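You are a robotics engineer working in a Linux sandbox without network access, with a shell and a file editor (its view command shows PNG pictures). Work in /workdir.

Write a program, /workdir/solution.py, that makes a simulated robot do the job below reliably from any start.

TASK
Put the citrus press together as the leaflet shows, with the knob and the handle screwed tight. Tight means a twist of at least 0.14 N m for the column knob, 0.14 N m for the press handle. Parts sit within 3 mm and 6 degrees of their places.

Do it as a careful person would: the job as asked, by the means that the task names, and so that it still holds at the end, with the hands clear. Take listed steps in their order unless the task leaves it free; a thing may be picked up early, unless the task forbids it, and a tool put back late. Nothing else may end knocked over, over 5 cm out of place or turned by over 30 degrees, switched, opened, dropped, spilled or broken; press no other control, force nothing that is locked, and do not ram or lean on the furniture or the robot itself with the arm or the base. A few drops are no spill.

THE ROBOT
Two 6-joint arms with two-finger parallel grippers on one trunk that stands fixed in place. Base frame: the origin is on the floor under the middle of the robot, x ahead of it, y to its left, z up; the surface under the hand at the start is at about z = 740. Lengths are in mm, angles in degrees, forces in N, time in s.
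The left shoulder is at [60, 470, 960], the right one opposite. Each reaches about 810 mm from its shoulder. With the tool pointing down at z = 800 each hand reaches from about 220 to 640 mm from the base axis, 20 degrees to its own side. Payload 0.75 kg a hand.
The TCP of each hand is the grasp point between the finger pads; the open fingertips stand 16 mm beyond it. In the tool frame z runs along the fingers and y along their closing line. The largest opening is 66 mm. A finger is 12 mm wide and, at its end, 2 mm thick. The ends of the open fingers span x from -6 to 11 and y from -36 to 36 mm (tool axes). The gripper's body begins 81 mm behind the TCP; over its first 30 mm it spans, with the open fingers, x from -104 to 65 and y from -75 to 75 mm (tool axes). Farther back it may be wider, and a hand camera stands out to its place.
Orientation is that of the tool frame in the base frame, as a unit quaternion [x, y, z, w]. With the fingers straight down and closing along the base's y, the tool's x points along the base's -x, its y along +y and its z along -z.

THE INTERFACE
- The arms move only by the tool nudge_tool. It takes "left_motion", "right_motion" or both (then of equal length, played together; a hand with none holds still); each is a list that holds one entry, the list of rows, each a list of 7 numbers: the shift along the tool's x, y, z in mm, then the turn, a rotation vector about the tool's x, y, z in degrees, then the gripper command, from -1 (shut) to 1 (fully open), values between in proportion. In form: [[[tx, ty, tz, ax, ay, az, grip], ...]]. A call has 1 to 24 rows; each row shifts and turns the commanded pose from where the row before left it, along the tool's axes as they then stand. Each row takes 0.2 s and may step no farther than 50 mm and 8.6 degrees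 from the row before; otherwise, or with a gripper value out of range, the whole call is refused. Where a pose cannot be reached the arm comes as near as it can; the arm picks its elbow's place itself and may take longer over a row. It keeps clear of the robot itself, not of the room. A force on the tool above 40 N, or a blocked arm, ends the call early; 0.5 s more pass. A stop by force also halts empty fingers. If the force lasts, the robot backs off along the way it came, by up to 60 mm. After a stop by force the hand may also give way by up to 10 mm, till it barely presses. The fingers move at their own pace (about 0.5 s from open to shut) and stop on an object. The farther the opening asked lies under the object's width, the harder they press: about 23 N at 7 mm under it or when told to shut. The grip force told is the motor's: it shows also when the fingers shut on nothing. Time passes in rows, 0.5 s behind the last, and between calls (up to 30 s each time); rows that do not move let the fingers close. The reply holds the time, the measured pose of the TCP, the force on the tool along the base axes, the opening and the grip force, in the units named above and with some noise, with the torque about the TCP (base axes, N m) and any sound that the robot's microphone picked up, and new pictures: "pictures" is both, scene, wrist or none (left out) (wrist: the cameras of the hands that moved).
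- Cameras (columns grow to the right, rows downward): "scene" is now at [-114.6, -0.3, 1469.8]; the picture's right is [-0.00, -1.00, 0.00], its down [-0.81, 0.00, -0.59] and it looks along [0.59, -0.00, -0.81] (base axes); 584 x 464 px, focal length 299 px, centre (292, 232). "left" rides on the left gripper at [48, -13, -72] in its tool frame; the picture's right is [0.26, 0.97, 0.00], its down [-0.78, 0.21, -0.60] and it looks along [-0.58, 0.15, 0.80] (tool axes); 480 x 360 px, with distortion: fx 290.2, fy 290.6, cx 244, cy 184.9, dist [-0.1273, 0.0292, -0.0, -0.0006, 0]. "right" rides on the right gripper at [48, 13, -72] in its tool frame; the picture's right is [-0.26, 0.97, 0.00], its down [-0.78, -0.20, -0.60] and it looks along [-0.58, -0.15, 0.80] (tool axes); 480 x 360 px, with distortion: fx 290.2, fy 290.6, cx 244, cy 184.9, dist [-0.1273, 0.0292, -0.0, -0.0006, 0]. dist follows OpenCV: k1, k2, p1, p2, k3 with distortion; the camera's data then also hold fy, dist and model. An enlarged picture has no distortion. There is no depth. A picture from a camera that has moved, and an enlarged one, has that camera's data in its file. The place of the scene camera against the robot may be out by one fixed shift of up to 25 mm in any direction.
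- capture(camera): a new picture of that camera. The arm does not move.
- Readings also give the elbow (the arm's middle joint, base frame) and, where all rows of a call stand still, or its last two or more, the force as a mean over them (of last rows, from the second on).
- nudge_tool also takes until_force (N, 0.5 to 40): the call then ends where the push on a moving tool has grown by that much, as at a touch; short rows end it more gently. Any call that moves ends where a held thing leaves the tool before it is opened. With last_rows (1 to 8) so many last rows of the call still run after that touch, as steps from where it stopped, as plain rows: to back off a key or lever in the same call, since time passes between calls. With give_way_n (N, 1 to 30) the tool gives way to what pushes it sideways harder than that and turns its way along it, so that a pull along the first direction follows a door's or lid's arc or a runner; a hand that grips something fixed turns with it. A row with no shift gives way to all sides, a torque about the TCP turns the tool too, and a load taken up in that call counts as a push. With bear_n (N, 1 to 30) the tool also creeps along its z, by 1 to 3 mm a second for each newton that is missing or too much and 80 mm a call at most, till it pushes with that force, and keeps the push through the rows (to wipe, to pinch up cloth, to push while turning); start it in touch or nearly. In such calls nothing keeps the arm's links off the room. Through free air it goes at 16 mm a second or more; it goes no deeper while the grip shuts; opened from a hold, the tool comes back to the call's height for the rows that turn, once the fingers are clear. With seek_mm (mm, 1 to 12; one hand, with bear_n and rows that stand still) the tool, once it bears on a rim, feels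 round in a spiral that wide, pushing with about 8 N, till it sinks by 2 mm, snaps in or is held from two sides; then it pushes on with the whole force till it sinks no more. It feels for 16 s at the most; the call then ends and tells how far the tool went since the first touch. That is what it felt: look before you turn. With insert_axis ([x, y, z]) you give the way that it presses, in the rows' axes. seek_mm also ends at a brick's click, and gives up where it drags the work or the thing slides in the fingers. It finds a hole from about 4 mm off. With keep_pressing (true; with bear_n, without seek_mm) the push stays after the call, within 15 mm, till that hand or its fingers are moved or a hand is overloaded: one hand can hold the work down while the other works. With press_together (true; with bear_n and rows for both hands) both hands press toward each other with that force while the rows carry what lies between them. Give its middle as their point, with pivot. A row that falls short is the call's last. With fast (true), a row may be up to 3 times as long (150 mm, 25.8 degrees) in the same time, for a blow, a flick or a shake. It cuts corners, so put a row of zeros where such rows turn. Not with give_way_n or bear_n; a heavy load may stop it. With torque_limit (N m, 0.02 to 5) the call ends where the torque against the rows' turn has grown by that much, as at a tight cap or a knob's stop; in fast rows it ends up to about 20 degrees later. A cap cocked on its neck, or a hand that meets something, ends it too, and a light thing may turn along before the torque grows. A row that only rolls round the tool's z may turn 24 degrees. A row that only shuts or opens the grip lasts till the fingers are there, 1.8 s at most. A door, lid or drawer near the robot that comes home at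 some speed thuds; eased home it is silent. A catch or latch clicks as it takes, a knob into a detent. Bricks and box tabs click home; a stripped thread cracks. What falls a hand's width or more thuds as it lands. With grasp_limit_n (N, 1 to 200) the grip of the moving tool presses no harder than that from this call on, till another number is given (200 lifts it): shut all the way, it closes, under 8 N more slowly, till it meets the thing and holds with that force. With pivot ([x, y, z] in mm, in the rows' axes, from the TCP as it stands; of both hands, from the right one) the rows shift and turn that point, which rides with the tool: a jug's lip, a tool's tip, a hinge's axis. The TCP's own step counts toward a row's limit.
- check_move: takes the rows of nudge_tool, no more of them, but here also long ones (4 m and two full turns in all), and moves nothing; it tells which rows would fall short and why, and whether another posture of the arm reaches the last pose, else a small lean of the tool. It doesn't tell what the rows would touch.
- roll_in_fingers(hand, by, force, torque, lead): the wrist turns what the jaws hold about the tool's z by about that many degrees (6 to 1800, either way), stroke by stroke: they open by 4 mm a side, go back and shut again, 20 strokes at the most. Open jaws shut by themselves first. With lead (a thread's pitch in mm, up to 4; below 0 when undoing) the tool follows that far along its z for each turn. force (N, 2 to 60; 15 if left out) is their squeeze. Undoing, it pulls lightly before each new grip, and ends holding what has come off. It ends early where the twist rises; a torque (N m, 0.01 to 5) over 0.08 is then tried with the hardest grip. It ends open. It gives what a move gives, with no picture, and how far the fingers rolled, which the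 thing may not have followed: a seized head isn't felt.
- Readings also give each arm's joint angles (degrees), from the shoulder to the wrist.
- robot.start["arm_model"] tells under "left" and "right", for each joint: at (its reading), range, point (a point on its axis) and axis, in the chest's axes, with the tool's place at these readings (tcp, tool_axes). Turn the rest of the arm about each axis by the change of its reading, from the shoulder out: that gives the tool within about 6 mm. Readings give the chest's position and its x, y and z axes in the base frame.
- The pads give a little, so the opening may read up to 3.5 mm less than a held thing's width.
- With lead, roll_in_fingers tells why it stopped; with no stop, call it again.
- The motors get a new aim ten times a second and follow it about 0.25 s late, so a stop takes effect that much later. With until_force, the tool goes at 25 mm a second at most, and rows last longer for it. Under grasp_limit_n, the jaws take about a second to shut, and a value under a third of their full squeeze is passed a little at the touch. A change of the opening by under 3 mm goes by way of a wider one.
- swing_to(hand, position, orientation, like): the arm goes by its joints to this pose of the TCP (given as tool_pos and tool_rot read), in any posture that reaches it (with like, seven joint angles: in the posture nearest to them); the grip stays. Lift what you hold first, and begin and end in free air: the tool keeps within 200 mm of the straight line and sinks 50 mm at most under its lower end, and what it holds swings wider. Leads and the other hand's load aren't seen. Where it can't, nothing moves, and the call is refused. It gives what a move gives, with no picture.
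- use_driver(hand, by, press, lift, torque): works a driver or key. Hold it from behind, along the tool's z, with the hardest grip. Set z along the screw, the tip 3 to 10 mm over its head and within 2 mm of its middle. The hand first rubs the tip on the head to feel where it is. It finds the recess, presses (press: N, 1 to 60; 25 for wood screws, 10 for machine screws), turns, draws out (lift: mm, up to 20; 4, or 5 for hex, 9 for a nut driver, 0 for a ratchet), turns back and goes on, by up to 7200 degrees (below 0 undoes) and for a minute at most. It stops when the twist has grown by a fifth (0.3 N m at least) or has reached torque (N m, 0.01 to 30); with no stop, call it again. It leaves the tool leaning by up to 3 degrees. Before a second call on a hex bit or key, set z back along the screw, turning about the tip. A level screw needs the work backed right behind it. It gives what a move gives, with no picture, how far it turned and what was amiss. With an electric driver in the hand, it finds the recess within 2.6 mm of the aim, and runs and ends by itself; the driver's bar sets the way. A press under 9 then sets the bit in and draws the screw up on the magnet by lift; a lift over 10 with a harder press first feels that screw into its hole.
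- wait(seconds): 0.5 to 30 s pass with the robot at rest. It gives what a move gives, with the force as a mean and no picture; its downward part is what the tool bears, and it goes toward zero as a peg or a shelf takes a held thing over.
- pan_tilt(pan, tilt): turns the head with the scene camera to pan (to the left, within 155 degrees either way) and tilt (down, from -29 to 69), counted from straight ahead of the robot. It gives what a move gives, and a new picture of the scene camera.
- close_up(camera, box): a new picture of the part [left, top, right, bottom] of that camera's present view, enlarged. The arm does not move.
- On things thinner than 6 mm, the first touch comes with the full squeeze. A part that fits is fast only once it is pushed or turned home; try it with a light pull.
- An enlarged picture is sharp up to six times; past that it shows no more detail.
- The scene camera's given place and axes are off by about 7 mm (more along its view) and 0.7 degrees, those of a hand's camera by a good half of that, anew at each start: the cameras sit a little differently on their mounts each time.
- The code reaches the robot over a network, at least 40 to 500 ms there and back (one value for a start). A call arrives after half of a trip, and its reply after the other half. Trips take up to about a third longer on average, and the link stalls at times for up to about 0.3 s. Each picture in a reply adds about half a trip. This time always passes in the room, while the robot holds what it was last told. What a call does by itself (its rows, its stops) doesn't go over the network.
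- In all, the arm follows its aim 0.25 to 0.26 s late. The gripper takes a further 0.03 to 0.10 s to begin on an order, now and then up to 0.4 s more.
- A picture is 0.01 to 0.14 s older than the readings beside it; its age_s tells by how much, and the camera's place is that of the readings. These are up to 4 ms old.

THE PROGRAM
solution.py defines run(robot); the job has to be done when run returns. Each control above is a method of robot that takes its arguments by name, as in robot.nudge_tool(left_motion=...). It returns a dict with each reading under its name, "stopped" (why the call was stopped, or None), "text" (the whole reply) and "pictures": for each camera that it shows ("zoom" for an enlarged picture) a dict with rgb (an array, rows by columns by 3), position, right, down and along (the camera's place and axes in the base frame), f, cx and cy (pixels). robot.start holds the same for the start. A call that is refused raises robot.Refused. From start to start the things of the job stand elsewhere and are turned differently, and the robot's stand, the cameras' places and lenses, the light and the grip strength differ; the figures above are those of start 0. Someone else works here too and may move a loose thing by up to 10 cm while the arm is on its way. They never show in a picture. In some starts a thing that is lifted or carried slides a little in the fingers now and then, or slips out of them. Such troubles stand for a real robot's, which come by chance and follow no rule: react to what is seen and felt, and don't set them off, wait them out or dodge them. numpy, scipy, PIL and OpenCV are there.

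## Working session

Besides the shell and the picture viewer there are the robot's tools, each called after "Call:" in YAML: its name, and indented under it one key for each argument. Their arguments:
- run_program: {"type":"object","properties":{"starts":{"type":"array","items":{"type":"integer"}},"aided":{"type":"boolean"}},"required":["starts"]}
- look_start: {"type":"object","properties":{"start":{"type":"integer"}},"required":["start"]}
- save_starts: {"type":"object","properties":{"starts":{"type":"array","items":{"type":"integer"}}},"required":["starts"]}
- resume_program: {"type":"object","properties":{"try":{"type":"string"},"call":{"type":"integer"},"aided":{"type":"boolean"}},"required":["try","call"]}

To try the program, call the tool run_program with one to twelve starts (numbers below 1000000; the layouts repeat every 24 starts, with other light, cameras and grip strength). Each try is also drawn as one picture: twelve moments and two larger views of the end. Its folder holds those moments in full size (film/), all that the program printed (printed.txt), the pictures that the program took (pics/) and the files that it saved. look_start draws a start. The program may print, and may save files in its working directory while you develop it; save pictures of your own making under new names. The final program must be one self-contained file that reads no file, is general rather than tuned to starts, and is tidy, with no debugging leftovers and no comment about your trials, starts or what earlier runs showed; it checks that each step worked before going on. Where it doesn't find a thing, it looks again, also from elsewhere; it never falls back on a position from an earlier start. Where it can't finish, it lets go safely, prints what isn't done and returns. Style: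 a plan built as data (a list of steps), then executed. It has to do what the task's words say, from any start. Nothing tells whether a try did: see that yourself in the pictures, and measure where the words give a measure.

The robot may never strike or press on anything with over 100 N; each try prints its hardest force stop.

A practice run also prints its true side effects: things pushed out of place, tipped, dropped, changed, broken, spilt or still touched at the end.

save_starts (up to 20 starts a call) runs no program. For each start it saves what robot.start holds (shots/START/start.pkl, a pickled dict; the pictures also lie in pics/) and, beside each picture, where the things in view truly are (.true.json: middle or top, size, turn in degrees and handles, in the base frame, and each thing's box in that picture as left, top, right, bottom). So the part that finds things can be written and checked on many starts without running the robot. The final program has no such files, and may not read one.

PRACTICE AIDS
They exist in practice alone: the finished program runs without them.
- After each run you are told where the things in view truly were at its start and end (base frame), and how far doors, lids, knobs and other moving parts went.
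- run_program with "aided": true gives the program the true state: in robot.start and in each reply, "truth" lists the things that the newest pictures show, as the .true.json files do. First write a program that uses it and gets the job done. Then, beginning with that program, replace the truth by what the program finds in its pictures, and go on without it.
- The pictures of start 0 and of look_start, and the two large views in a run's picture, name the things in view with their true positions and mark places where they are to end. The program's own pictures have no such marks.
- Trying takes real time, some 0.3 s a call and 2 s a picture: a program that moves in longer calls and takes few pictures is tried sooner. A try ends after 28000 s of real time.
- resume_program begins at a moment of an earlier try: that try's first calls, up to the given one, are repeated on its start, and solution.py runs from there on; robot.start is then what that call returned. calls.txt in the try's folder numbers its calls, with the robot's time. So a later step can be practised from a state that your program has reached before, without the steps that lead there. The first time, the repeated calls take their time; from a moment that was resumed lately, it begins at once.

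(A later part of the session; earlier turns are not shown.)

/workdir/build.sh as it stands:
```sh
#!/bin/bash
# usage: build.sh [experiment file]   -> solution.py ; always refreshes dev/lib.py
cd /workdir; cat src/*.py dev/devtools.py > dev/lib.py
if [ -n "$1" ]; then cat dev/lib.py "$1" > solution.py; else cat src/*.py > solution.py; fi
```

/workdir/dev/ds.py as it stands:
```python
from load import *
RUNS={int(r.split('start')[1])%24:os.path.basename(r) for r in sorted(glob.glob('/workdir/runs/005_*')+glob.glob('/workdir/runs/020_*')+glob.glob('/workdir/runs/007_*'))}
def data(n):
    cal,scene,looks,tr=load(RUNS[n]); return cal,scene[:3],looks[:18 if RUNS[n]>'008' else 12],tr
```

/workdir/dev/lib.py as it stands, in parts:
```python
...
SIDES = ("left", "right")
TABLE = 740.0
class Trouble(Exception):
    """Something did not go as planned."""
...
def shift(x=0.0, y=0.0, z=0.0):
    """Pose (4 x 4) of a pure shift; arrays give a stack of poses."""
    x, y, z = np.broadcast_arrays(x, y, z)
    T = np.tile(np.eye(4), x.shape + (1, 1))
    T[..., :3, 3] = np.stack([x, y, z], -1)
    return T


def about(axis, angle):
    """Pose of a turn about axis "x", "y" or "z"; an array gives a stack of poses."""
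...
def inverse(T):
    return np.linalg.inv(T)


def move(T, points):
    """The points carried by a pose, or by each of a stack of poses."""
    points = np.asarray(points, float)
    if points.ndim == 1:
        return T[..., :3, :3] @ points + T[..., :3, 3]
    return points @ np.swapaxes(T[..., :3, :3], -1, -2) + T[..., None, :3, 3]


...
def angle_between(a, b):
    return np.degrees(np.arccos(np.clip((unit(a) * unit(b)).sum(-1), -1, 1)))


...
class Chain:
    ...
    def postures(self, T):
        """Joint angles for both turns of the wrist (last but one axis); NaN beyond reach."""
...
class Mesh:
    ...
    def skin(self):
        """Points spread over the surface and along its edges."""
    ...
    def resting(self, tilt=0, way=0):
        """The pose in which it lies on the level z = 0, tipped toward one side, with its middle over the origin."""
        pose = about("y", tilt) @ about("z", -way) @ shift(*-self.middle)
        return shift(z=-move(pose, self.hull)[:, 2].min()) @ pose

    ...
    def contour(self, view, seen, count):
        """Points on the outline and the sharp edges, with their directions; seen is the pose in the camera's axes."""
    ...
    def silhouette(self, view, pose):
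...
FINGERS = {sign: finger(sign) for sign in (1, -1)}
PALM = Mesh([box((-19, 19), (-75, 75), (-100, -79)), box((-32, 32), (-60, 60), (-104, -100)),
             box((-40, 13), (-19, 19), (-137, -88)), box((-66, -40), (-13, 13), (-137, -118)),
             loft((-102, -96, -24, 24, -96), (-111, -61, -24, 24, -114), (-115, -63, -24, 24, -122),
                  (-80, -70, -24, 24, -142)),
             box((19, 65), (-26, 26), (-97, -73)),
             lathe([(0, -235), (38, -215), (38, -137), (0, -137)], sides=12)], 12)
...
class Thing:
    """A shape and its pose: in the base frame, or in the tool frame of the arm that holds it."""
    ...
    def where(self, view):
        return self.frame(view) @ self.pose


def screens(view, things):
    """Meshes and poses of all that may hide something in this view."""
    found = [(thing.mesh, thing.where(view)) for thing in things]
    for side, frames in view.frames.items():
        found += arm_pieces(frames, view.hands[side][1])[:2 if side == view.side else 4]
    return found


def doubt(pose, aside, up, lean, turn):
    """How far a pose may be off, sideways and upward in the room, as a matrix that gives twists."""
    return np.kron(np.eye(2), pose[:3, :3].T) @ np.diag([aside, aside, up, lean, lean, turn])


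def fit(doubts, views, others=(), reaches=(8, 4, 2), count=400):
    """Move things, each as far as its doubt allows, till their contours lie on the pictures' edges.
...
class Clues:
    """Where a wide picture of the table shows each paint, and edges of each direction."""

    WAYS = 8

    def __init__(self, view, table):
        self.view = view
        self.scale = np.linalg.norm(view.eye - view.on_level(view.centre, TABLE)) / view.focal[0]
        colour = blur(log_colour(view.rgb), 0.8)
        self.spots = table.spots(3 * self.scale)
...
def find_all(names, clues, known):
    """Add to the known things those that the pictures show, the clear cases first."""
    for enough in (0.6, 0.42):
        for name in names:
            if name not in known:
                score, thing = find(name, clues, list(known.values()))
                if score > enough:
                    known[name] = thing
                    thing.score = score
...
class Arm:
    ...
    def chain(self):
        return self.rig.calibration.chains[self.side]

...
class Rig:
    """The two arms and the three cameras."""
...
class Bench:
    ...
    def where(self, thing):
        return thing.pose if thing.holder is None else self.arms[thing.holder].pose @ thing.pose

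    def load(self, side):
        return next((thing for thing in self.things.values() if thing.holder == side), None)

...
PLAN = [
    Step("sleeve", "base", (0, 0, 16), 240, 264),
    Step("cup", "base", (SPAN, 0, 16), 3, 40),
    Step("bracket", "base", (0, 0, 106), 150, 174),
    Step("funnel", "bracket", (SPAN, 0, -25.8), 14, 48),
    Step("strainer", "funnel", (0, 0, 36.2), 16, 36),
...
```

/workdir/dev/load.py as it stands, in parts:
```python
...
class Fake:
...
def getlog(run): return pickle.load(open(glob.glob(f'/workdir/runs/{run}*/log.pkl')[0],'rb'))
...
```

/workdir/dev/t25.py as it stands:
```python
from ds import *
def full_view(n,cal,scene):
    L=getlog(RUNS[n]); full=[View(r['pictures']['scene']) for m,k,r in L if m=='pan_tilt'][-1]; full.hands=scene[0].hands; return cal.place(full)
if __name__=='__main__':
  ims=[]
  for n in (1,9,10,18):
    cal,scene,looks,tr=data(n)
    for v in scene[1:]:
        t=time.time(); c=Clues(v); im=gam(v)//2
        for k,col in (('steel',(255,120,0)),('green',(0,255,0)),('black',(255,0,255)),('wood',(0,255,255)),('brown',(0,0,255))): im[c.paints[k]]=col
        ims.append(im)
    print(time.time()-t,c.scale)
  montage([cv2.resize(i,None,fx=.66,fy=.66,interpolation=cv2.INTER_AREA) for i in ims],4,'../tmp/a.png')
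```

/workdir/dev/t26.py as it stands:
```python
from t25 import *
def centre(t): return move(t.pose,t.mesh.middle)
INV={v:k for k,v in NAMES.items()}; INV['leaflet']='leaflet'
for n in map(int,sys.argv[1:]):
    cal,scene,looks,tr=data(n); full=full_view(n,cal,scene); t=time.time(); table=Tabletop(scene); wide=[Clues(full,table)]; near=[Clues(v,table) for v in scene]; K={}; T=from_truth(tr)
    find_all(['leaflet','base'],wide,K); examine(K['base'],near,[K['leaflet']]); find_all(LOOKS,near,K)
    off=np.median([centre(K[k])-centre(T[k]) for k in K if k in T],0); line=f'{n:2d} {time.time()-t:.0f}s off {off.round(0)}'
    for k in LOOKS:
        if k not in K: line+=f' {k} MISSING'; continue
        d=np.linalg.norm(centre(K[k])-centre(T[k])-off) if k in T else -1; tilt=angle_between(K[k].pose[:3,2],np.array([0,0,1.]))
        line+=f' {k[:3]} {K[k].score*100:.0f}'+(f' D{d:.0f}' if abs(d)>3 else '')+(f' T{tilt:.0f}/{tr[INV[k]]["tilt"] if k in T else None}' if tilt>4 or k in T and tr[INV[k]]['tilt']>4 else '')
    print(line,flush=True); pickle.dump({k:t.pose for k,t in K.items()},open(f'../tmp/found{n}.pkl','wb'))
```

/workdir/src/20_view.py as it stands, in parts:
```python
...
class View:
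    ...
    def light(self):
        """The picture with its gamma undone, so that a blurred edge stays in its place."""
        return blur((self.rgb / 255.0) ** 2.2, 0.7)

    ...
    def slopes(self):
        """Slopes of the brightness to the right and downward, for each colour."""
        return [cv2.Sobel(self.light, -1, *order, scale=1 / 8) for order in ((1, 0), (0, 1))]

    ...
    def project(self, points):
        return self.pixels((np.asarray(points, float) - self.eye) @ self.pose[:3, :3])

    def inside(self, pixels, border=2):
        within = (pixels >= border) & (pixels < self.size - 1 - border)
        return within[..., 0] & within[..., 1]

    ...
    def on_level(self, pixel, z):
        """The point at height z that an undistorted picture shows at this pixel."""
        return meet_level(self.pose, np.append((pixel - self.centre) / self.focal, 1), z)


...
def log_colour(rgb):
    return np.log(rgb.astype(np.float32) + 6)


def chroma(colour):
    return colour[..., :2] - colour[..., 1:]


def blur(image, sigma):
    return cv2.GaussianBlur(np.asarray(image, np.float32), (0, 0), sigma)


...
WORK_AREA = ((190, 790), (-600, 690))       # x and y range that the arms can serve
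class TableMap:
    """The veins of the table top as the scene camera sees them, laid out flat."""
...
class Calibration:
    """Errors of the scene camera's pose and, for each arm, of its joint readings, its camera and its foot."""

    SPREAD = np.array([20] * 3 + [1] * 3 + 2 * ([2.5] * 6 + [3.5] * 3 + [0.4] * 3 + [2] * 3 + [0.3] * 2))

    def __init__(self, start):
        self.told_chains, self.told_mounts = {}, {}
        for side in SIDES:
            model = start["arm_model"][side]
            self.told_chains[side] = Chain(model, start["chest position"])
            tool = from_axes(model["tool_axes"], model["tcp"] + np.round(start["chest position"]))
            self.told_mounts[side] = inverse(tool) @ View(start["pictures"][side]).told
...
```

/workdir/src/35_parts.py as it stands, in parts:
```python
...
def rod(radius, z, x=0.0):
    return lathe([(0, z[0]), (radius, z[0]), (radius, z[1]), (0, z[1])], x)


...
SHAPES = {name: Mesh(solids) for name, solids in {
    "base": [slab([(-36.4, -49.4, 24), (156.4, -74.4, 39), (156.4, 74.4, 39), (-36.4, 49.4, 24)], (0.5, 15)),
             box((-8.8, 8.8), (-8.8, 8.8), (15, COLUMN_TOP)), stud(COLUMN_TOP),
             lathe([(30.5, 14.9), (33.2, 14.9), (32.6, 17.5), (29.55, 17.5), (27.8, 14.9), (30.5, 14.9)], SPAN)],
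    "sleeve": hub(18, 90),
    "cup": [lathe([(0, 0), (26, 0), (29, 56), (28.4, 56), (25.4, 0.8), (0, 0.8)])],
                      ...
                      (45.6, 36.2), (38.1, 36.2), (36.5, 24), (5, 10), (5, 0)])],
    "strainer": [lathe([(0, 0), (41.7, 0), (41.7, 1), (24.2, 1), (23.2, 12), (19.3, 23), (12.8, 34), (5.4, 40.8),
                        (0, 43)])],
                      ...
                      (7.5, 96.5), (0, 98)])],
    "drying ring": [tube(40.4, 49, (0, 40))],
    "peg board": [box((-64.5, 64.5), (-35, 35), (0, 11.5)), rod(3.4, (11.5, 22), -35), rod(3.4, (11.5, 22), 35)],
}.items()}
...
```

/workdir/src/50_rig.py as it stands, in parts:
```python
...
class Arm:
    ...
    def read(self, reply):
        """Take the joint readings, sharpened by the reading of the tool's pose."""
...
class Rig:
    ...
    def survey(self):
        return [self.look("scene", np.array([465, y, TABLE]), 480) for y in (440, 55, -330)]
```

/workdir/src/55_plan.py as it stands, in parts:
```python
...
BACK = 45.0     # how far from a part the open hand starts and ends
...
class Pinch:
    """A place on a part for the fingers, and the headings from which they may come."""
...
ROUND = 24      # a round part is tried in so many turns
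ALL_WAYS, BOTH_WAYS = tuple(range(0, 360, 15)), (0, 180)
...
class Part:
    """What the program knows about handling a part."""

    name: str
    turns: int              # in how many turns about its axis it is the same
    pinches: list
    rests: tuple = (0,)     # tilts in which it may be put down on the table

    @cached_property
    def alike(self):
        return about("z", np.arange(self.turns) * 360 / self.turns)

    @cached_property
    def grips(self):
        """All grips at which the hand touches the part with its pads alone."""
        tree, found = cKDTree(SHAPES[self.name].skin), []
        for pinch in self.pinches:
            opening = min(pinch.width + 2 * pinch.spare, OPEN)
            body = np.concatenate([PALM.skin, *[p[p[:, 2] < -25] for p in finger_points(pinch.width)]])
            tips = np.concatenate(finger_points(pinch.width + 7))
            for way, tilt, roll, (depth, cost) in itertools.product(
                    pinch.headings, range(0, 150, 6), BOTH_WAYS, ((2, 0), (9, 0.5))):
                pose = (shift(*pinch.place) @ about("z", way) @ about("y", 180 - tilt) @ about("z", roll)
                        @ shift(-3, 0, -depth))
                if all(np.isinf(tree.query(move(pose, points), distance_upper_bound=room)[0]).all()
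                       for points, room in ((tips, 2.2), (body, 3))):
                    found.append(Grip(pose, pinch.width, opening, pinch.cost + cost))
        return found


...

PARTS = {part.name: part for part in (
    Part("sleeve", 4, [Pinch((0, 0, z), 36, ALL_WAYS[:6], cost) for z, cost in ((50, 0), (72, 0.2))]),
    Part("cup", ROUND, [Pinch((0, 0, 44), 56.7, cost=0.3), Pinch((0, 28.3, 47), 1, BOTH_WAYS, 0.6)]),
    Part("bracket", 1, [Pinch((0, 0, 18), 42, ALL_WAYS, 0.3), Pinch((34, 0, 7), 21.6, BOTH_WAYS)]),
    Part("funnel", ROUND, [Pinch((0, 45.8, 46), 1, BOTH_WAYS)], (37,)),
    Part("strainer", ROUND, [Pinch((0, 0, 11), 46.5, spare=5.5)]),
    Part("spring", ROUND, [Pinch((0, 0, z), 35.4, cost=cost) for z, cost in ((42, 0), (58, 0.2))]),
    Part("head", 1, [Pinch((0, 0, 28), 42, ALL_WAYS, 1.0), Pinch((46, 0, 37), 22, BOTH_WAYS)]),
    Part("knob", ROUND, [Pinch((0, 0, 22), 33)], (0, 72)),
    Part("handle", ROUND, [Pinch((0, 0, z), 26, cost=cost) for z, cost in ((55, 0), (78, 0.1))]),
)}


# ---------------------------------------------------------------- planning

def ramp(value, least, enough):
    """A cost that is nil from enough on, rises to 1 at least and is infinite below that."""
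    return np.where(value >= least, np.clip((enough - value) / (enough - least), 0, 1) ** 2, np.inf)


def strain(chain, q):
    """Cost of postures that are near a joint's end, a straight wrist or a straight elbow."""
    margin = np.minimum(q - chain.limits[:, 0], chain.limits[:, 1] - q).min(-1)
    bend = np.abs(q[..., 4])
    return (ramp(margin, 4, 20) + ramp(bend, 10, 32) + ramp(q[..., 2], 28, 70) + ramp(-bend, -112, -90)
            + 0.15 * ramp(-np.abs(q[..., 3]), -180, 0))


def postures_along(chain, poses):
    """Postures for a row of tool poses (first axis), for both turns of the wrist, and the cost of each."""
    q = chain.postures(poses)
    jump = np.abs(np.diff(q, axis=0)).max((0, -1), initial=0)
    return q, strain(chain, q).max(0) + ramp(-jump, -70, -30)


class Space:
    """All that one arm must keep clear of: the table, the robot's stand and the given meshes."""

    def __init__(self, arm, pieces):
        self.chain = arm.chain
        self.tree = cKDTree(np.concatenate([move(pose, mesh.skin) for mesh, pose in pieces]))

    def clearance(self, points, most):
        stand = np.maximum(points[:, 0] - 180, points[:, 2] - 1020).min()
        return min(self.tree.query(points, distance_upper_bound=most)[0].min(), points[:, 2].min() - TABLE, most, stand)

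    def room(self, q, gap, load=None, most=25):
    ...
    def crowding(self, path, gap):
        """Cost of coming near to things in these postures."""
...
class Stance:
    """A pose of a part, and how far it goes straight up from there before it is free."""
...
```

View /workdir/tmp/a.png

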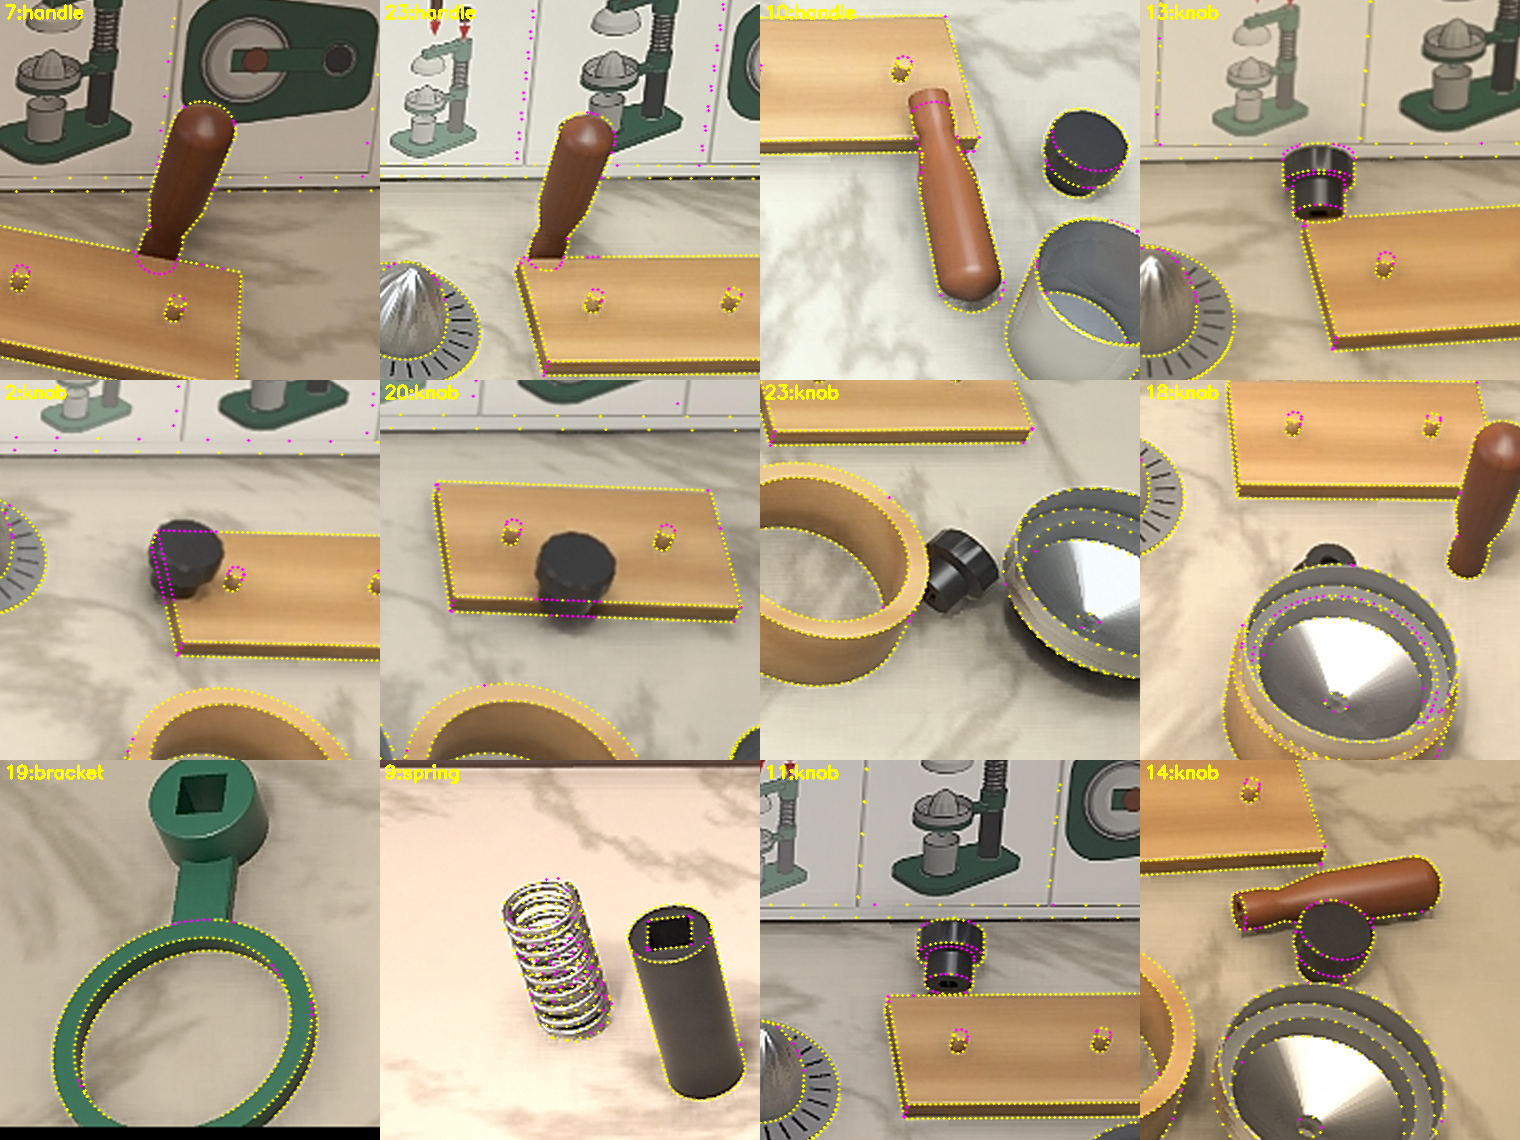

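```bash
cd /workdir; python3 - <<'E'
s=open('src/35_parts.py').read()
s=s.replace("rod(3.4, (11.5, 22), -35), rod(3.4, (11.5, 22), 35)","rod(3.4, (11.5, 20), -35), rod(3.4, (11.5, 20), 35)")
open('src/35_parts.py','w').write(s)
s=open('src/20_view.py').read()
s=s.replace("[2.5] * 6 + [3.5] * 3 + [0.4] * 3 + [2] * 3 + [0.3] * 2","[2.5] * 6 + [3.5, 3.5, 6] + [0.4] * 3 + [3, 3, 1.5] + [0.3] * 2")
open('src/20_view.py','w').write(s)
s=open('src/50_rig.py').read()
s=s.replace("np.array([465, y, TABLE]), 480) for y in (440, 55, -330)","np.array([425, y, TABLE]), 480) for y in (410, 50, -310)")
open('src/50_rig.py','w').write(s)
E
cat > src/45_find.py <<'E'
# ---------------------------------------------------------------- finding things

# Ranges of lightness, red against green and green against blue, all relative to the table's colour.
PAINTS = {
    "green": [((-3, 0.2), (-2, -0.25), (-0.1, 0.4))],
    "black": [((-5, -0.8), (-0.15, 0.15), (-0.25, 0.15))],
    "brown": [((-3, -0.5), (0.28, 1), (0, 0.7))],
    "wood": [((-1.5, 0.3), (0.08, 0.36), (0.17, 0.55))],
    "steel": [((-2, 1), (-0.2, 0.06), (-0.4, -0.035)), ((-2, -0.4), (-0.2, 0.08), (-0.4, 0.08))],
    "paper": [((-5, 1), (-2, 0.08), (-0.4, 0.4))],
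}


@dataclass
class Looks:
    """How a thing shows: its paints (main one first), the ways in which it may lie and its headings when upright."""

    paints: tuple
    rests: tuple = ((0, 0),)        # tilt, and toward which of its sides
    headings: range = range(1)


LOOKS = {
    "leaflet": Looks(("paper",), headings=range(-24, 25, 3)),
    "base": Looks(("green",), headings=range(0, 360, 5)),
    "peg board": Looks(("wood",), headings=range(0, 180, 6)),
    "drying ring": Looks(("wood", "brown", "steel")),
    "handle": Looks(("brown",), ((0, 0), (89, 0))),
    "bracket": Looks(("green",), ((0, 0), (171.6, 180)), range(0, 360, 6)),
    "head": Looks(("green", "steel"), ((0, 0), (128, 96), (128, -96)), range(0, 360, 6)),
    "sleeve": Looks(("black",), ((0, 0), (90, 0)), range(0, 90, 15)),
    "funnel": Looks(("steel",), ((0, 0), (37, 0), (180, 0))),
    "strainer": Looks(("steel",), ((0, 0), (131, 0))),
    "cup": Looks(("steel",), ((0, 0), (87, 0), (180, 0))),
    "spring": Looks(("steel",), ((0, 0), (90, 0)), range(0, 360, 45)),
    "knob": Looks(("black",), ((0, 0), (73, 0), (180, 0))),
}
PLATES = {"peg board": 11.5, "base": 15.5}      # things that others may stand on, and their heights
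FUNNEL_IN_RING = shift(z=4.2)


class Outline:
    """The convex outline of some points, seen from above."""

    def __init__(self, points):
        self.sides = ConvexHull(points[:, :2]).equations

    def margin(self, points):
        return -(points[..., :2] @ self.sides[:, :2].T + self.sides[:, 2]).max(-1)

    def spots(self, step, margin=0):
        x, y = np.meshgrid(*[np.arange(*span, step) for span in WORK_AREA])
        spots = np.stack([x.ravel(), y.ravel(), np.full(x.size, TABLE)], -1)
        return spots[self.margin(spots) > margin]


def table_outline(views):
    table = TableMap(views, 4)
    _, patches = cv2.connectedComponents(cv2.morphologyEx(np.uint8(table.bare), cv2.MORPH_OPEN, np.ones((5, 5))))
    return Outline(table.grid[patches == 1 + np.bincount(patches.ravel())[1:].argmax()])


def grow(mask, by):
    return cv2.dilate(np.uint8(mask), np.ones((2 * by + 1,) * 2)) > 0


def along_sight(pose, mesh, eye, level):
    """The pose slid along the line of sight till the shape stands on a level."""
    toward_eye = eye - move(pose, mesh.middle)
    return shift(*toward_eye / toward_eye[2] * (level - move(pose, mesh.hull)[:, 2].min())) @ pose


def likeness(edges):
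    """How well pictures bear out a contour, from 0 to 1."""
    support = np.concatenate([e.support() for e in edges])
    return support.sum() / (len(support) + 0.15 * sum(e.total - len(e.points) for e in edges) + 5)


class Clues:
    """Where a wide picture of the table shows each paint, and edges of each direction."""

    WAYS = 8

    def __init__(self, view, table):
        self.view, self.silhouettes = view, {}
        self.scale = np.linalg.norm(view.eye - view.on_level(view.centre, TABLE)) / view.focal[0]
        self.spots = table.spots(3 * self.scale)
        colour, pixels = blur(log_colour(view.rgb), 0.8), view.project(self.spots)
        top = self.pick(colour, pixels[view.inside(pixels)])
        colour -= np.median(top[top.mean(1) >= np.median(top.mean(1))], axis=0)
        traits = np.dstack([colour.mean(-1), chroma(colour)])
        self.paints = {name: np.any([((traits > low) & (traits < high)).all(-1) for low, high in np.swapaxes(ranges, 1, 2)], 0)
                       for name, ranges in PAINTS.items()}
        ways = np.pi * np.arange(self.WAYS) / self.WAYS
        slope = np.array([np.linalg.norm(np.cos(a) * view.slopes[0] + np.sin(a) * view.slopes[1], axis=-1) for a in ways])
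        strength = slope ** 2 / (slope ** 2 + (0.07 * view.light.mean(-1) + 0.002) ** 2)
        strength *= slope > 2.5 * np.roll(slope, self.WAYS // 2, 0)
        self.edges = np.array([blur(cv2.dilate(image, np.ones((3, 3))), 1.2) for image in strength])

    def pick(self, image, pixels, *first):
        column, row = np.moveaxis(np.clip(pixels + 0.5, 0, self.view.size - 1).astype(int), -1, 0)
        return image[(*first, row, column)]

    def paint(self, name):
        return np.any([self.paints[paint] for paint in LOOKS[name].paints], 0)

    def taken(self, name, known):
        """The pixels that the arms and the known things account for, unless the thing sought shows before them."""
        masks = [np.pad(np.zeros(self.view.size[::-1] - 2, bool), 1, constant_values=True)]
        for thing, (mesh, pose) in itertools.zip_longest(known, screens(self.view, known)):
            key = id(mesh), pose.tobytes()
            if key not in self.silhouettes:
                self.silhouettes[key] = grow(mesh.silhouette(self.view, pose), 1)
            masks.append(self.silhouettes[key])
            if thing and thing.name in ("leaflet", *PLATES):
                foreign = self.paints[LOOKS[name].paints[0]] & ~self.paint(thing.name)
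                masks[-1] = masks[-1] & ~grow(~grow(~foreign, int(5 / self.scale)), int(9 / self.scale))
        return np.any(masks, 0)

    def guesses(self, name, rest, known, most=4):
        """The likeliest poses of a thing that lies on the table in a given way, with their scores."""
        view, mesh, taken = self.view, SHAPES[name], self.taken(name, known)
        main = blur(self.paints[LOOKS[name].paints[0]] & ~taken, 0.5 * mesh.radius / self.scale)
        paint, edges = np.where(taken, 0.35, self.paint(name)), np.where(taken, 0.3, self.edges)
        lying = mesh.resting(*rest)
        middles = view.project(self.spots + move(lying, mesh.middle))
        spots = self.spots[view.inside(middles) & (self.pick(main, middles) > 0.05)]
        body = mesh.skin[np.random.default_rng(0).choice(len(mesh.skin), 32)]
        found = []
        for pose in about("z", np.array(LOOKS[name].headings if rest[0] == 0 else range(0, 360, 10))) @ lying:
            tint = self.pick(paint, view.project(spots[:, None] + move(pose, body))).mean(1)
            near, tint = spots[tint > 0.4], tint[tint > 0.4]
            tiles = np.round(near / (70 * self.scale)) @ [1, 100, 0]
            for tile in (tiles == number for number in np.unique(tiles)):
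                placed = shift(*near[tile].mean(0)) @ pose
                points, along, _, _ = mesh.contour(view, inverse(view.pose) @ placed, 120)
                right, down = (view.project(move(placed, points + 0.1 * along)) - view.project(move(placed, points))).T
                ways = np.round(np.arctan2(right, -down) * self.WAYS / np.pi).astype(int) % self.WAYS
                score = self.pick(edges, view.project(near[tile, None] + move(pose, points)), ways).sum(1) / (len(points) + 1)
                score += 0.5 * np.minimum(tint[tile], 0.8)
                found.append((score.max(), shift(*near[tile][score.argmax()]) @ pose))
        best = []
        for score, pose in sorted(found, key=lambda guess: -guess[0]):
            if len(best) < most and all(np.abs(move(pose - kept, body)).mean() > 0.08 * mesh.radius for _, kept in best):
                best.append((score, pose))
        return best

    def shows(self, thing):
        return self.view.inside(self.view.project(move(thing.pose, thing.mesh.skin[::5])), 4).mean()

    def examine(self, thing, known):
        """Fit a thing that lies still to the picture, and tell how well the picture then bears it out."""
        level = move(thing.pose, thing.mesh.hull)[:, 2].min()
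        free = doubt(thing.pose, 4 * self.scale, 0.3, 0.3 if thing.pose[2, 2] > 0.99 else 4, 8)
        edges = fit({thing: free}, [self.view], known, (6, 3, 2), 250)[thing]
        thing.pose = along_sight(thing.pose, thing.mesh, self.view.eye, level)
        tints = self.paint(thing.name)[thing.mesh.silhouette(self.view, thing.pose) & ~self.taken(thing.name, known)]
        return likeness(edges) * self.shows(thing) ** 0.5 * min(1, (tints.sum() + 10) / (0.7 * len(tints) + 25))


def footings(name, pose, eye, known):
    """The poses, on the table or on a plate, that a picture from this eye cannot tell from the given one."""
    mesh, found = SHAPES[name], [pose]
    for plate in known:
        if plate.name in PLATES:
            outline = Outline(move(plate.pose, plate.mesh.hull))
            if outline.margin(move(pose, mesh.middle)) > 0:
                found = found[1:]
            raised = along_sight(pose, mesh, eye, TABLE + PLATES[plate.name])
            if outline.margin(move(raised, mesh.middle)) > -3:
                found.append(raised)
    return found


def find(name, clues, known):
    """The thing in the pose that best explains one of the pictures, and how well it does."""
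    tried = [(0, None)]

    def consider(pose, sources):
        thing = Thing(name, pose)
        tried.append((max(sources, key=lambda c: c.shows(thing)).examine(thing, known), thing))

    for ring in known:
        if (name, ring.name) == ("funnel", "drying ring"):
            consider(ring.pose @ FUNNEL_IN_RING, clues)
    for rest in LOOKS[name].rests:
        if max(score for score, _ in tried) > 0.7:
            break
        guesses = [(score, pose, c) for c in clues for score, pose in c.guesses(name, rest, known)]
        for _, guess, source in sorted(guesses, key=lambda guess: -guess[0])[:4]:
            for pose in footings(name, guess, source.view.eye, known):
                consider(pose, [c for c in clues if np.allclose(c.view.eye, source.view.eye, atol=1)])
    return max(tried, key=lambda entry: entry[0])


def find_all(names, clues, known):
    """Add to the known things those that the pictures show, the clear cases first."""
    for enough in (0.52, 0.38):
        for name in names:
            if name not in known:
                score, thing = find(name, clues, list(known.values()))
                if score > enough:
                    known[name] = thing
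                    thing.score = score
E
./build.sh; cd dev; sed -i 's/Tabletop(scene)/table_outline(scene)/; s/examine(K\[.base.\],near,\[K\[.leaflet.\]\])/near[1].examine(K["base"],[K["leaflet"]])/; s/abs(d)>3/abs(d)>5/' t26.py
cat > all26.sh <<'E'
export OMP_NUM_THREADS=1 OPENBLAS_NUM_THREADS=1; (python3 t26.py 0 1 2 3 4 5 6 7 8 9 10 11 > ../tmp/a.txt 2>&1 & python3 t26.py 12 13 14 15 16 17 18 19 20 21 23 > ../tmp/b.txt 2>&1; wait); cat ../tmp/a.txt ../tmp/b.txt
E
bash all26.sh
```

```text
 0 49s off [1. 1. 0.] lea 62 D6 bas 73 peg 82 dry 90 han 92 bra 88 hea 73 sle 86 fun 68 T37/37 str 80 cup 76 spr 54 D5 kno 68
 1 23s off [-2. -3.  0.] lea 61 bas 73 peg 79 dry 57 han 88 bra 84 D6 hea 75 D7 sle 82 fun 81 str 81 cup 76 spr 70 kno 56
 2 37s off [3. 3. 0.] lea 64 D6 bas 66 peg 68 dry 89 han 90 bra 86 hea 71 sle 84 fun 79 str 83 cup 79 spr 59 kno 64
 3 48s off [-6.  1.  0.] lea 66 D5 bas 70 peg 80 dry 91 han 86 bra 86 hea 74 sle 82 fun 68 T37/37 str 84 cup 79 spr 61 kno 58
 4 24s off [ 2. -5.  0.] lea 60 D8 bas 69 peg 84 dry 58 han 84 bra 83 D6 hea 78 D7 sle 79 fun 78 str 82 cup 79 spr 63 kno 67
 5 24s off [ 3. -7.  0.] lea 65 bas 69 peg 77 dry 59 han 88 bra 85 hea 71 sle 82 fun 80 str 85 cup 76 spr 59 D6 kno 65
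 6 30s off [ 5. -1.  0.] lea 60 D8 bas 63 peg 69 dry 59 han 85 bra 84 hea 75 sle 80 fun 78 str 86 cup 78 spr 59 kno 60
 7 26s off [0. 3. 0.] lea 64 bas 73 peg 77 dry 60 han 81 bra 86 hea 75 sle 77 fun 80 str 85 cup 77 spr 67 kno 60
 8 29s off [-5. -2.  0.] lea 61 bas 69 peg 72 dry 57 han 86 bra 86 hea 75 sle 74 fun 76 str 79 cup 73 spr 63 kno 64
 9 47s off [-1.  4.  0.] lea 62 D5 bas 74 peg 72 dry 60 han 80 bra 82 hea 75 D7 sle 76 D5 fun 74 str 81 cup 67 spr 45 D7 kno 60
10 26s off [-3.  0.  0.] lea 65 bas 74 peg 77 dry 62 han 84 T95/96 bra 88 hea 78 sle 83 fun 81 str 80 cup 80 spr 62 kno 61
11 32s off [-6.  1.  0.] lea 63 D6 bas 68 peg 83 dry 92 han 91 bra 88 hea 73 sle 82 fun 81 str 82 cup 77 spr 61 kno 51 T73/70
12 35s off [-1.  1.  0.] lea 59 bas 69 peg 79 dry 91 han 89 bra 87 hea 76 sle 79 fun 80 str 73 cup 78 spr 62 kno 64
13 40s off [2. 5. 0.] lea 61 bas 74 peg 81 dry 90 han 89 bra 85 hea 74 sle 83 fun 81 str 81 cup 78 spr 58 kno 51 T72/70
14 51s off [1. 1. 0.] lea 66 bas 71 peg 81 dry 90 han 67 T90/89 bra 86 hea 70 sle 82 fun 80 str 82 cup 77 spr 62 kno 47
15 20s off [5. 1. 0.] lea 61 bas 71 peg 73 dry 56 han 89 bra 82 hea 75 sle 74 fun 75 str 81 cup 76 spr 70 kno 62
16 21s off [-6. -3.  0.] lea 63 bas 78 peg 77 dry 90 han 91 bra 86 hea 74 sle 84 fun 78 str 70 cup 74 spr 74 kno 67
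17 30s off [ 2. -3.  0.] lea 62 bas 70 peg 79 dry 90 han 88 bra 85 hea 72 sle 82 fun 80 T37/37 str 83 cup 75 spr 67 kno 62
18 28s off [-7.  3.  0.] lea 67 D5 bas 73 peg 72 dry 60 han 87 bra 87 hea 76 sle 82 fun 79 str 84 cup 75 spr 60 kno 48 T74/180
19 24s off [4. 0. 0.] lea 68 bas 76 peg 82 dry 56 han 90 bra 87 hea 75 sle 76 fun 76 str 81 cup 80 spr 67 kno 62
20 32s off [-3.  0.  0.] lea 65 bas 76 peg 74 dry 91 han 87 bra 85 hea 75 sle 79 fun 78 str 85 cup 79 spr 66 kno 57
21 20s off [-3. -0.  0.] lea 67 bas 74 peg 79 dry 90 han 83 bra 84 hea 78 sle 82 fun 84 str 78 cup 80 spr 70 kno 63
23 29s off [-3.  2.  0.] lea 65 D5 bas 75 peg 81 dry 91 han 82 bra 85 hea 79 sle 81 fun 81 str 83 cup 79 spr 67 kno 46 T74/73
```

```bash
cd /workdir; python3 - <<'E'
s=open('src/55_plan.py').read()
s=s.replace('''    rests: tuple = (0,)     # tilts in which it may be put down on the table

    @cached_property
    def alike(self):
        return about("z", np.arange(self.turns) * 360 / self.turns)
''','''    rests: tuple = (0,)     # tilts in which it may be put down on the table
    spins: tuple = (0,)     # turns about its axis that a wide picture hardly tells apart
    two_ended: bool = False

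    @cached_property
    def alike(self):
        turns = about("z", np.arange(self.turns) * 360 / self.turns)
        over = shift(z=2 * SHAPES[self.name].middle[2]) @ about("x", 180)
        return np.concatenate([turns, over @ turns]) if self.two_ended else turns
''')
a=s.index('PARTS = {'); b=s.index('# ---------------------------------------------------------------- planning')
s=s[:a]+'''PARTS = {part.name: part for part in (
    Part("sleeve", 4, [Pinch((0, 0, z), 36, ALL_WAYS[:6], cost) for z, cost in ((50, 0), (72, 0.2))],
         spins=ALL_WAYS[:6], two_ended=True),
    Part("cup", ROUND, [Pinch((0, 0, 44), 56.7, cost=0.3), Pinch((0, 28.3, 47), 1, BOTH_WAYS, 0.6),
                        Pinch((0, 0, 22), 54.4, cost=0.6)], (0, 87)),
    Part("bracket", 1, [Pinch((0, 0, 18), 42, ALL_WAYS, 0.3), Pinch((34, 0, 7), 21.6, BOTH_WAYS)]),
    Part("funnel", ROUND, [Pinch((0, 45.8, 46), 1, BOTH_WAYS)], (37,)),
    Part("strainer", ROUND, [Pinch((0, 0, 11), 46.5, spare=5.5)]),
    Part("spring", ROUND, [Pinch((0, 0, z), 35.4, cost=cost) for z, cost in ((42, 0), (58, 0.2))],
         spins=ALL_WAYS[::3], two_ended=True),
    Part("head", 1, [Pinch((0, 0, 28), 42, ALL_WAYS, 1.0), Pinch((46, 0, 37), 22, BOTH_WAYS)]),
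    Part("knob", ROUND, [Pinch((0, 0, 22), 33), Pinch((0, 0, 8), 24, cost=0.8, spare=13)], (0, 73)),
    Part("handle", ROUND, [Pinch((0, 0, z), 26, cost=cost) for z, cost in ((55, 0), (78, 0.1))]),
)}


'''+s[b:]
s=s.replace('''        stand = np.maximum(points[:, 0] - 180, points[:, 2] - 1020).min()
        return min(self.tree.query(points, distance_upper_bound=most)[0].min(), points[:, 2].min() - TABLE, most, stand)
''','''        x, y, z = points.T
        stand, counters = np.maximum(x - 180, z - 1020), np.maximum(700 - np.abs(y), z - 900)
        things = self.tree.query(points, distance_upper_bound=most)[0]
        return min(most, np.min([things, z - TABLE, stand, counters]))
''')
s=s.replace("the table, the robot's stand and the given meshes","the table, the counters beside it, the robot's stand and the given meshes")
a=s.index('@dataclass\nclass Hold')
s=s[:a]+'''@dataclass
class Hold:
    """An arm's hold on a part in a stance."""

    stance: Stance
    side: str
    grip: Grip
    turn: np.ndarray        # which of the part's like turns
    postures: np.ndarray    # from the open hand's start to the part lifted clear


class Holds:
    """The cost of each hold, by stance, arm, grip and like turn. Room is checked only on demand."""

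    OUTLINE = np.concatenate([PALM.hull, FINGERS[1].hull + [0, 18, 0], FINGERS[-1].hull - [0, 18, 0]])

    def __init__(self, part, grips, stances, spaces):
        self.part, self.grips, self.stances, self.spaces, self.checked = part, grips, stances, spaces, {}
        self.poses = part.alike @ np.array([grip.pose for grip in grips])[:, None]
        cost = np.full((len(stances), len(spaces), *self.poses.shape[:2], 2), np.inf, np.float32)
        for s, stance in enumerate(stances):
            height = (stance.pose @ self.poses)[..., 2, :]
            above = (height[..., :3] @ self.OUTLINE.T).min(-1) + height[..., 3] > TABLE + 2
            for a, space in enumerate(spaces.values()):
                cost[s, a, above] = postures_along(space.chain, stance.tools(self.poses[above]))[1] + stance.cost / 2
        self.cost = cost.reshape(*cost.shape[:3], -1) + np.float32([grip.cost / 2 for grip in grips])[:, None]

    def check(self, key):
        if key not in self.checked:
            s, a, k, m = key
            side, space = list(self.spaces.items())[a]
            path = space.chain.postures(self.stances[s].tools(self.poses[k, m // 2], 4))[:, m % 2]
            self.checked[key] = Hold(self.stances[s], side, self.grips[k], self.part.alike[m // 2], path)
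            self.cost[key] += space.crowding([path[4], *path], self.grips[k].opening) if np.isfinite(path).all() else np.inf
        return self.checked[key]

    def cheapest(self):
        while np.isfinite(self.cost.min()):
            key = np.unravel_index(self.cost.argmin(), self.cost.shape)
            if key in self.checked:
                return self.checked[key]
            self.check(key)
        return None

    def carries(self):
        """The holds, two for each carry, that bring the part from the first stance to the second, and their cost.

        It may be put down in the further stances, for another grip or the other hand.
        """
        best, found, least = self.cost.min(-1), None, np.inf
        for tries in range(6000):
            keys = [(*key, self.cost[key].argmin()) for key in cheapest_way(best, 3 if len(self.stances) > 2 else 1)]
            if not keys or least <= sum(self.cost[key] for key in keys) + 0.003 * tries:
                break
            for key in keys[::-1]:
                self.check(key)
                best[key[:3]] = self.cost[key[:3]].min()
                if np.isinf(self.cost[key]):
                    break
            if sum(self.cost[key] for key in keys) < least:
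                found, least = [self.checked[key] for key in keys], sum(self.cost[key] for key in keys)
        return found, least


def cheapest_way(cost, most):
    """Stance, arm and grip of each hold on the cheapest way, of so many carries at most, from stance 0 to stance 1."""
    to_go, onward = [np.where(np.arange(len(cost)) == 1, 0, np.inf).astype(cost.dtype)], []
    for _ in range(most):
        onward.append((cost + to_go[-1][:, None, None]).min(0))
        to_go.append(np.minimum(to_go[0], (cost + onward[-1]).min((1, 2))))
    holds, stance = [], 0
    while stance != 1 and np.isfinite(to_go.pop()[stance]):
        arm, grip = np.unravel_index((cost[stance] + onward.pop()).argmin(), cost.shape[1:])
        holds.append((stance, arm, grip))
        stance = (cost[:, arm, grip] + to_go[-1]).argmin()
        holds.append((stance, arm, grip))
    return holds


def free_stances(part, table, others):
    """Stances on free spots of the table, from its right to its left."""
    mesh = SHAPES[part.name]
    radius = np.linalg.norm((mesh.hull - mesh.middle)[:, :2], axis=1).max()
    spots = table.spots(15, 0.7 * radius + 20)
    room = cKDTree(np.concatenate([move(thing.pose, thing.mesh.skin)[:, :2] for thing in others])).query(spots[:, :2])[0] - radius
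    fitness = np.where(room > 15, 2 * np.minimum(room, 50), -np.inf)
    best = {(fitness - np.linalg.norm(spots - [380, y, TABLE], axis=1)).argmax() for y in (-250, -120, 0, 120, 250)}
    return [Stance(shift(*spots[k]) @ about("z", turn) @ mesh.resting(tilt), cost=2)
            for k in best for tilt in part.rests for turn in range(0, 360 // (1 if tilt else part.turns), 30)]


def plan_strokes(part, home, spaces):
    """A hold from which a hand can turn a round part far clockwise, and by how many degrees."""
    step, options = 5, []
    grips = [grip for grip in part.grips if grip.cost < 0.3]
    turns = about("z", -np.arange(0, 480, step))
    tools = home @ turns[:, None] @ np.array([grip.pose for grip in grips])
    for side, space in spaces.items():
        q = space.chain.postures(tools)
        costs = np.maximum(strain(space.chain, q[:-1]), ramp(-np.abs(np.diff(q, axis=0)).max(-1), -30, -12))
        for arc in (90, 75, 60, 45, 30):
            cost = sliding_window_view(costs, arc // step + 1, 0).max(-1)[:360 // step] + 45 / arc
            options += [(cost[t, k, w], side, arc, t, k, w, q[t:t + arc // step + 1, k, w]) for t, k, w in np.argwhere(np.isfinite(cost))]
    least, found, crowded = np.inf, None, {}
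    for cost, side, arc, t, k, w, path in sorted(options, key=lambda option: option[0]):
        if cost >= least:
            break
        space, opening = spaces[side], grips[k].opening
        way_in = space.chain.postures(tools[t, k] @ shift(z=-np.array([BACK, BACK / 2])))[:, w]
        for n, q in enumerate(path):
            if (side, t + n, k) not in crowded:
                crowded[side, t + n, k] = space.crowding([q], opening)
        cost += max(crowded[side, t + n, k] for n in range(len(path))) + 0.3 * strain(space.chain, way_in).max()
        if cost < least and np.abs(way_in - path[0]).max() < 70 and space.crowding(way_in, opening) < 1:
            least, found = cost, (Hold(Stance(home), side, grips[k], turns[t], np.array([*way_in, *path])), arc)
    if found is None:
        raise Trouble(f"no hand has room to turn the {part.name}")
    return found
'''
open('src/55_plan.py','w').write(s)
E
./build.sh; cd dev; cat > plan1.py <<'E'
from t25 import *
def d(h): T=h.grip.pose; return f'{h.side[0].upper()}{angle_between(T[:3,2],np.array([0,0,-1.])):.0f}w{h.grip.width:.0f}'
if __name__=='__main__':
  for n in map(int,sys.argv[1:]):
    cal,scene,looks,tr=data(n); table=table_outline(scene); rig=Rig(Fake(getlog(RUNS[n])[0][2])); rig.calibration=cal
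    th={k:Thing(k,p) for k,p in pickle.load(open(f'../tmp/found{n}.pkl','rb')).items()}; line=f'{n}'
    if n==18: th['knob'].pose=shift(*move(th['knob'].pose,th['knob'].mesh.middle)[:2],TABLE)@SHAPES['knob'].resting(180); th['knob'].pose[:2,3]=402-7,-166+3
    for step in PLAN[:7]+sorted(PLAN[7:],key=lambda s:s.part!='knob'):
        name=step.part; part=PARTS[name]; t=time.time(); others=[t for t in th.values() if t.name!=name]
        spaces={s:Space(rig.arms[s],[(t.mesh,t.pose) for t in others]) for s in SIDES}; home=th[step.on].pose@shift(*step.at)
        ss=[Stance(th[name].pose),Stance(home@shift(z=6*(step.twist>0)),step.rise)]
        h,c=Holds(part,part.grips,ss,spaces).carries()
        if c>3: h,c=Holds(part,part.grips,ss+free_stances(part,table,others),spaces).carries()
        line+=f'|{name[:3]} {"NONE" if h is None else ",".join(d(x) for x in h[::2])} {c:.1f}'+(f' {time.time()-t:.0f}s' if time.time()-t>10 else '')
        th[name].pose=home
        if step.twist:
            t=time.time()
            try: h,arc=plan_strokes(part,home,spaces); line+=f' [{d(h)} {arc} {strain(spaces[h.side].chain,h.postures[2:]).max():.1f} {time.time()-t:.0f}s]'
            except Trouble: line+=' [NONE]'
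    print(line,flush=True)
E
sed 's/t26.py/plan1.py/g' all26.sh > allp.sh; time bash allp.sh
```

```text
0|sle L66w36 0.2|cup L24w57 0.3|bra L54w42 1.1|fun R30w1 0.5|str R30w46 1.1|spr L72w35 0.5|hea L60w22 0.6|kno R54w33 0.7 [L54w33 60 0.1 0s]|han R60w26 0.0 [R108w26 90 0.0 0s]
1|sle L72w36 0.8|cup R12w57 0.3|bra L0w42,L54w42 3.8|fun R12w1 0.6|str R12w46 0.8|spr L66w35 0.2|hea L60w22 0.7|kno R48w33 0.0 [R48w33 75 0.1 1s]|han R42w26 0.0 [R48w26 90 0.0 0s]
2|sle R54w36 0.3|cup R12w57 0.3|bra L54w42 1.6|fun R24w1 0.5|str R12w46 0.7|spr L66w35 0.3|hea L66w22 1.4|kno R48w33 0.0 [R48w33 75 0.1 0s]|han R42w26 0.0 [R48w26 90 0.0 0s]
3|sle L60w36 0.0|cup L24w57 0.3|bra L54w42 1.3|fun R36w1 0.6|str R30w46 1.1|spr L138w35 0.0|hea L54w22 0.0|kno R54w33 0.5 [L48w33 90 0.0 0s]|han R60w26 0.0 [L36w26 90 0.0 0s]
4|sle L60w36 0.1|cup L36w57 0.4|bra L54w42 1.4|fun R36w1 1.8|str R48w46 2.6|spr L54w35 0.3|hea L36w22 0.3|kno R48w33 0.0 [R102w33 90 0.0 0s]|han R66w26 0.2 [L48w26 90 0.0 0s]
5|sle L60w36 0.0|cup L36w57 0.5|bra L54w42 0.9|fun L30w1 0.8|str L0w46 0.6|spr L36w35 0.0|hea L54w22 0.0|kno L30w33 1.0 [L42w33 90 0.0 0s]|han L24w26 0.1 [L30w26 90 0.0 0s]
6|sle R60w36 0.6|cup R30w57 0.3|bra L12w42,L54w42 4.6|fun R24w1 0.6|str R24w46 1.0|spr L120w35 0.3|hea L60w22 0.9|kno R60w33 0.1 [R54w33 45 0.2 1s]|han R60w26 0.0 [R108w26 90 0.0 0s]
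7|sle L72w36 0.3|cup L30w57 0.3|bra L54w42 0.9|fun R30w1 0.6|str R30w46 1.1|spr L138w35 0.0|hea L42w22 0.0|kno R54w33 0.4 [L48w33 90 0.0 0s]|han R66w26 0.0 [L36w26 90 0.0 0s]
8|sle L60w36 0.4|cup L6w57 0.3|bra L54w42 0.9|fun R24w1 0.6|str R18w46 0.9|spr L42w35 0.0|hea L60w22 0.0|kno R54w33 0.2 [L42w33 90 0.0 0s]|han R48w26 0.0 [L42w26 90 0.0 0s]
9|sle L72w36 0.5|cup L0w57 0.3|bra L54w42 1.1|fun R36w1 0.9|str R36w46 1.8|spr L36w35 0.0|hea L48w22 0.0|kno R12w33,L30w33 2.2 [L42w33 90 0.0 0s]|han R66w26 0.2 [L30w26 90 0.0 0s]
10|sle L60w36 0.0|cup R42w57 0.5|bra L54w42 1.3|fun L30w1 0.6|str R36w46 1.5|spr L36w35 0.0|hea L54w22 0.0|kno R60w33 1.8 [L42w33 90 0.0 0s]|han R96w26 0.5 [L30w26 90 0.0 0s]
11|sle L60w36 0.1|cup L24w57 0.3|bra L54w42 0.9|fun R36w1 0.6|str R30w46 1.2|spr L42w35 0.0|hea L42w22 0.0|kno R84w33 0.3 [L48w33 90 0.0 0s]|han R60w26 0.0 [L36w26 90 0.0 0s]
12|sle L60w36 0.2|cup L24w57 0.3|bra L54w42 0.9|fun R30w1 0.6|str R30w46 1.3|spr L42w35 0.0|hea L42w22 0.0|kno R54w33 0.4 [L48w33 90 0.0 0s]|han R54w26 0.0 [L36w26 90 0.0 0s]
13|sle L60w36 0.1|cup L18w57 0.3|bra L54w42 1.6|fun R24w1 0.5|str R18w46 0.9|spr L54w35 0.1|hea L54w22 0.1|kno R84w33 0.3 [L48w33 75 0.1 1s]|han R48w26 0.0 [L48w26 90 0.0 0s]
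14|sle L120w36 0.0|cup L12w57 0.3|bra L54w42 0.9|fun R36w1 0.9|str L24w46 1.4|spr L36w35 1.3|hea L30w22,L24w22 2.7|kno R60w33 2.6 [L36w33 90 0.0 0s]|han R102w26 0.6 [L24w26 90 0.0 0s]
15|sle L60w36 0.1|cup L24w57 0.3|bra L54w42 1.2|fun R36w1 0.7|str R30w46 1.4|spr L126w35 0.0|hea L42w22 0.1|kno R54w33 1.4 [L48w33 90 0.1 0s]|han R72w26 0.0 [L42w26 90 0.0 0s]
16|sle R66w36 1.2|cup R36w57 0.4|bra L54w42 1.6|fun R36w1 0.6|str R30w46 1.4|spr L66w35 0.4|hea L60w22 0.7|kno R60w33 0.7 [L60w33 30 0.2 1s]|han R72w26 0.0 [L108w26 90 0.0 0s]
17|sle L72w36 1.1|cup L36w57 0.3|bra L42w42,L54w42 5.2|fun R36w1 0.7|str R36w46 1.5|spr L120w35 0.8|hea L0w22,L66w22 3.1|kno R60w33 2.0 [R66w33 30 0.6 0s]|han R72w26 0.1 [L102w26 90 0.0 0s]
18|sle L60w36 0.1|cup L12w57 0.3|bra L54w42 1.1|fun R36w1 0.7|str R36w46 1.5|spr L36w35 0.0|hea L18w22 0.0|kno NONE inf [L24w33 90 0.0 0s]|han R66w26 0.1 [L12w26 90 0.0 0s]
19|sle L60w36 0.8|cup R24w57 0.3|bra L54w42 1.1|fun R24w1 0.6|str R24w46 0.9|spr L36w35 0.0|hea L36w22 0.2|kno R54w33 0.2 [L42w33 90 0.0 0s]|han R48w26 0.0 [L36w26 90 0.0 0s]
20|sle L60w36 0.5|cup R24w57 0.3|bra L54w42 1.2|fun R24w1 0.5|str R18w46 0.9|spr L48w35 0.0|hea L48w22 0.0|kno R48w33 0.1 [L48w33 90 0.1 1s]|han R48w26 0.0 [L42w26 90 0.0 0s]
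21|sle L78w36 1.5|cup L12w57 0.3|bra L0w42,L54w42 3.7|fun R36w1 0.6|str R30w46 1.2|spr L126w35 0.0|hea L48w22 0.0|kno R60w33 0.3 [L48w33 90 0.1 0s]|han R66w26 0.0 [L42w26 90 0.0 0s]
23|sle L72w36 1.0|cup R18w57 0.3|bra NONE inf|fun R24w1 0.5|str R12w46 0.8|spr L60w35 0.8|hea L18w22,R48w22 2.7|kno R60w33 0.3 [R48w33 75 0.2 0s]|han R42w26 0.0 [R48w26 90 0.0 0s]
real	1m25.200s
user	2m38.521s
sys	0m2.355s
```

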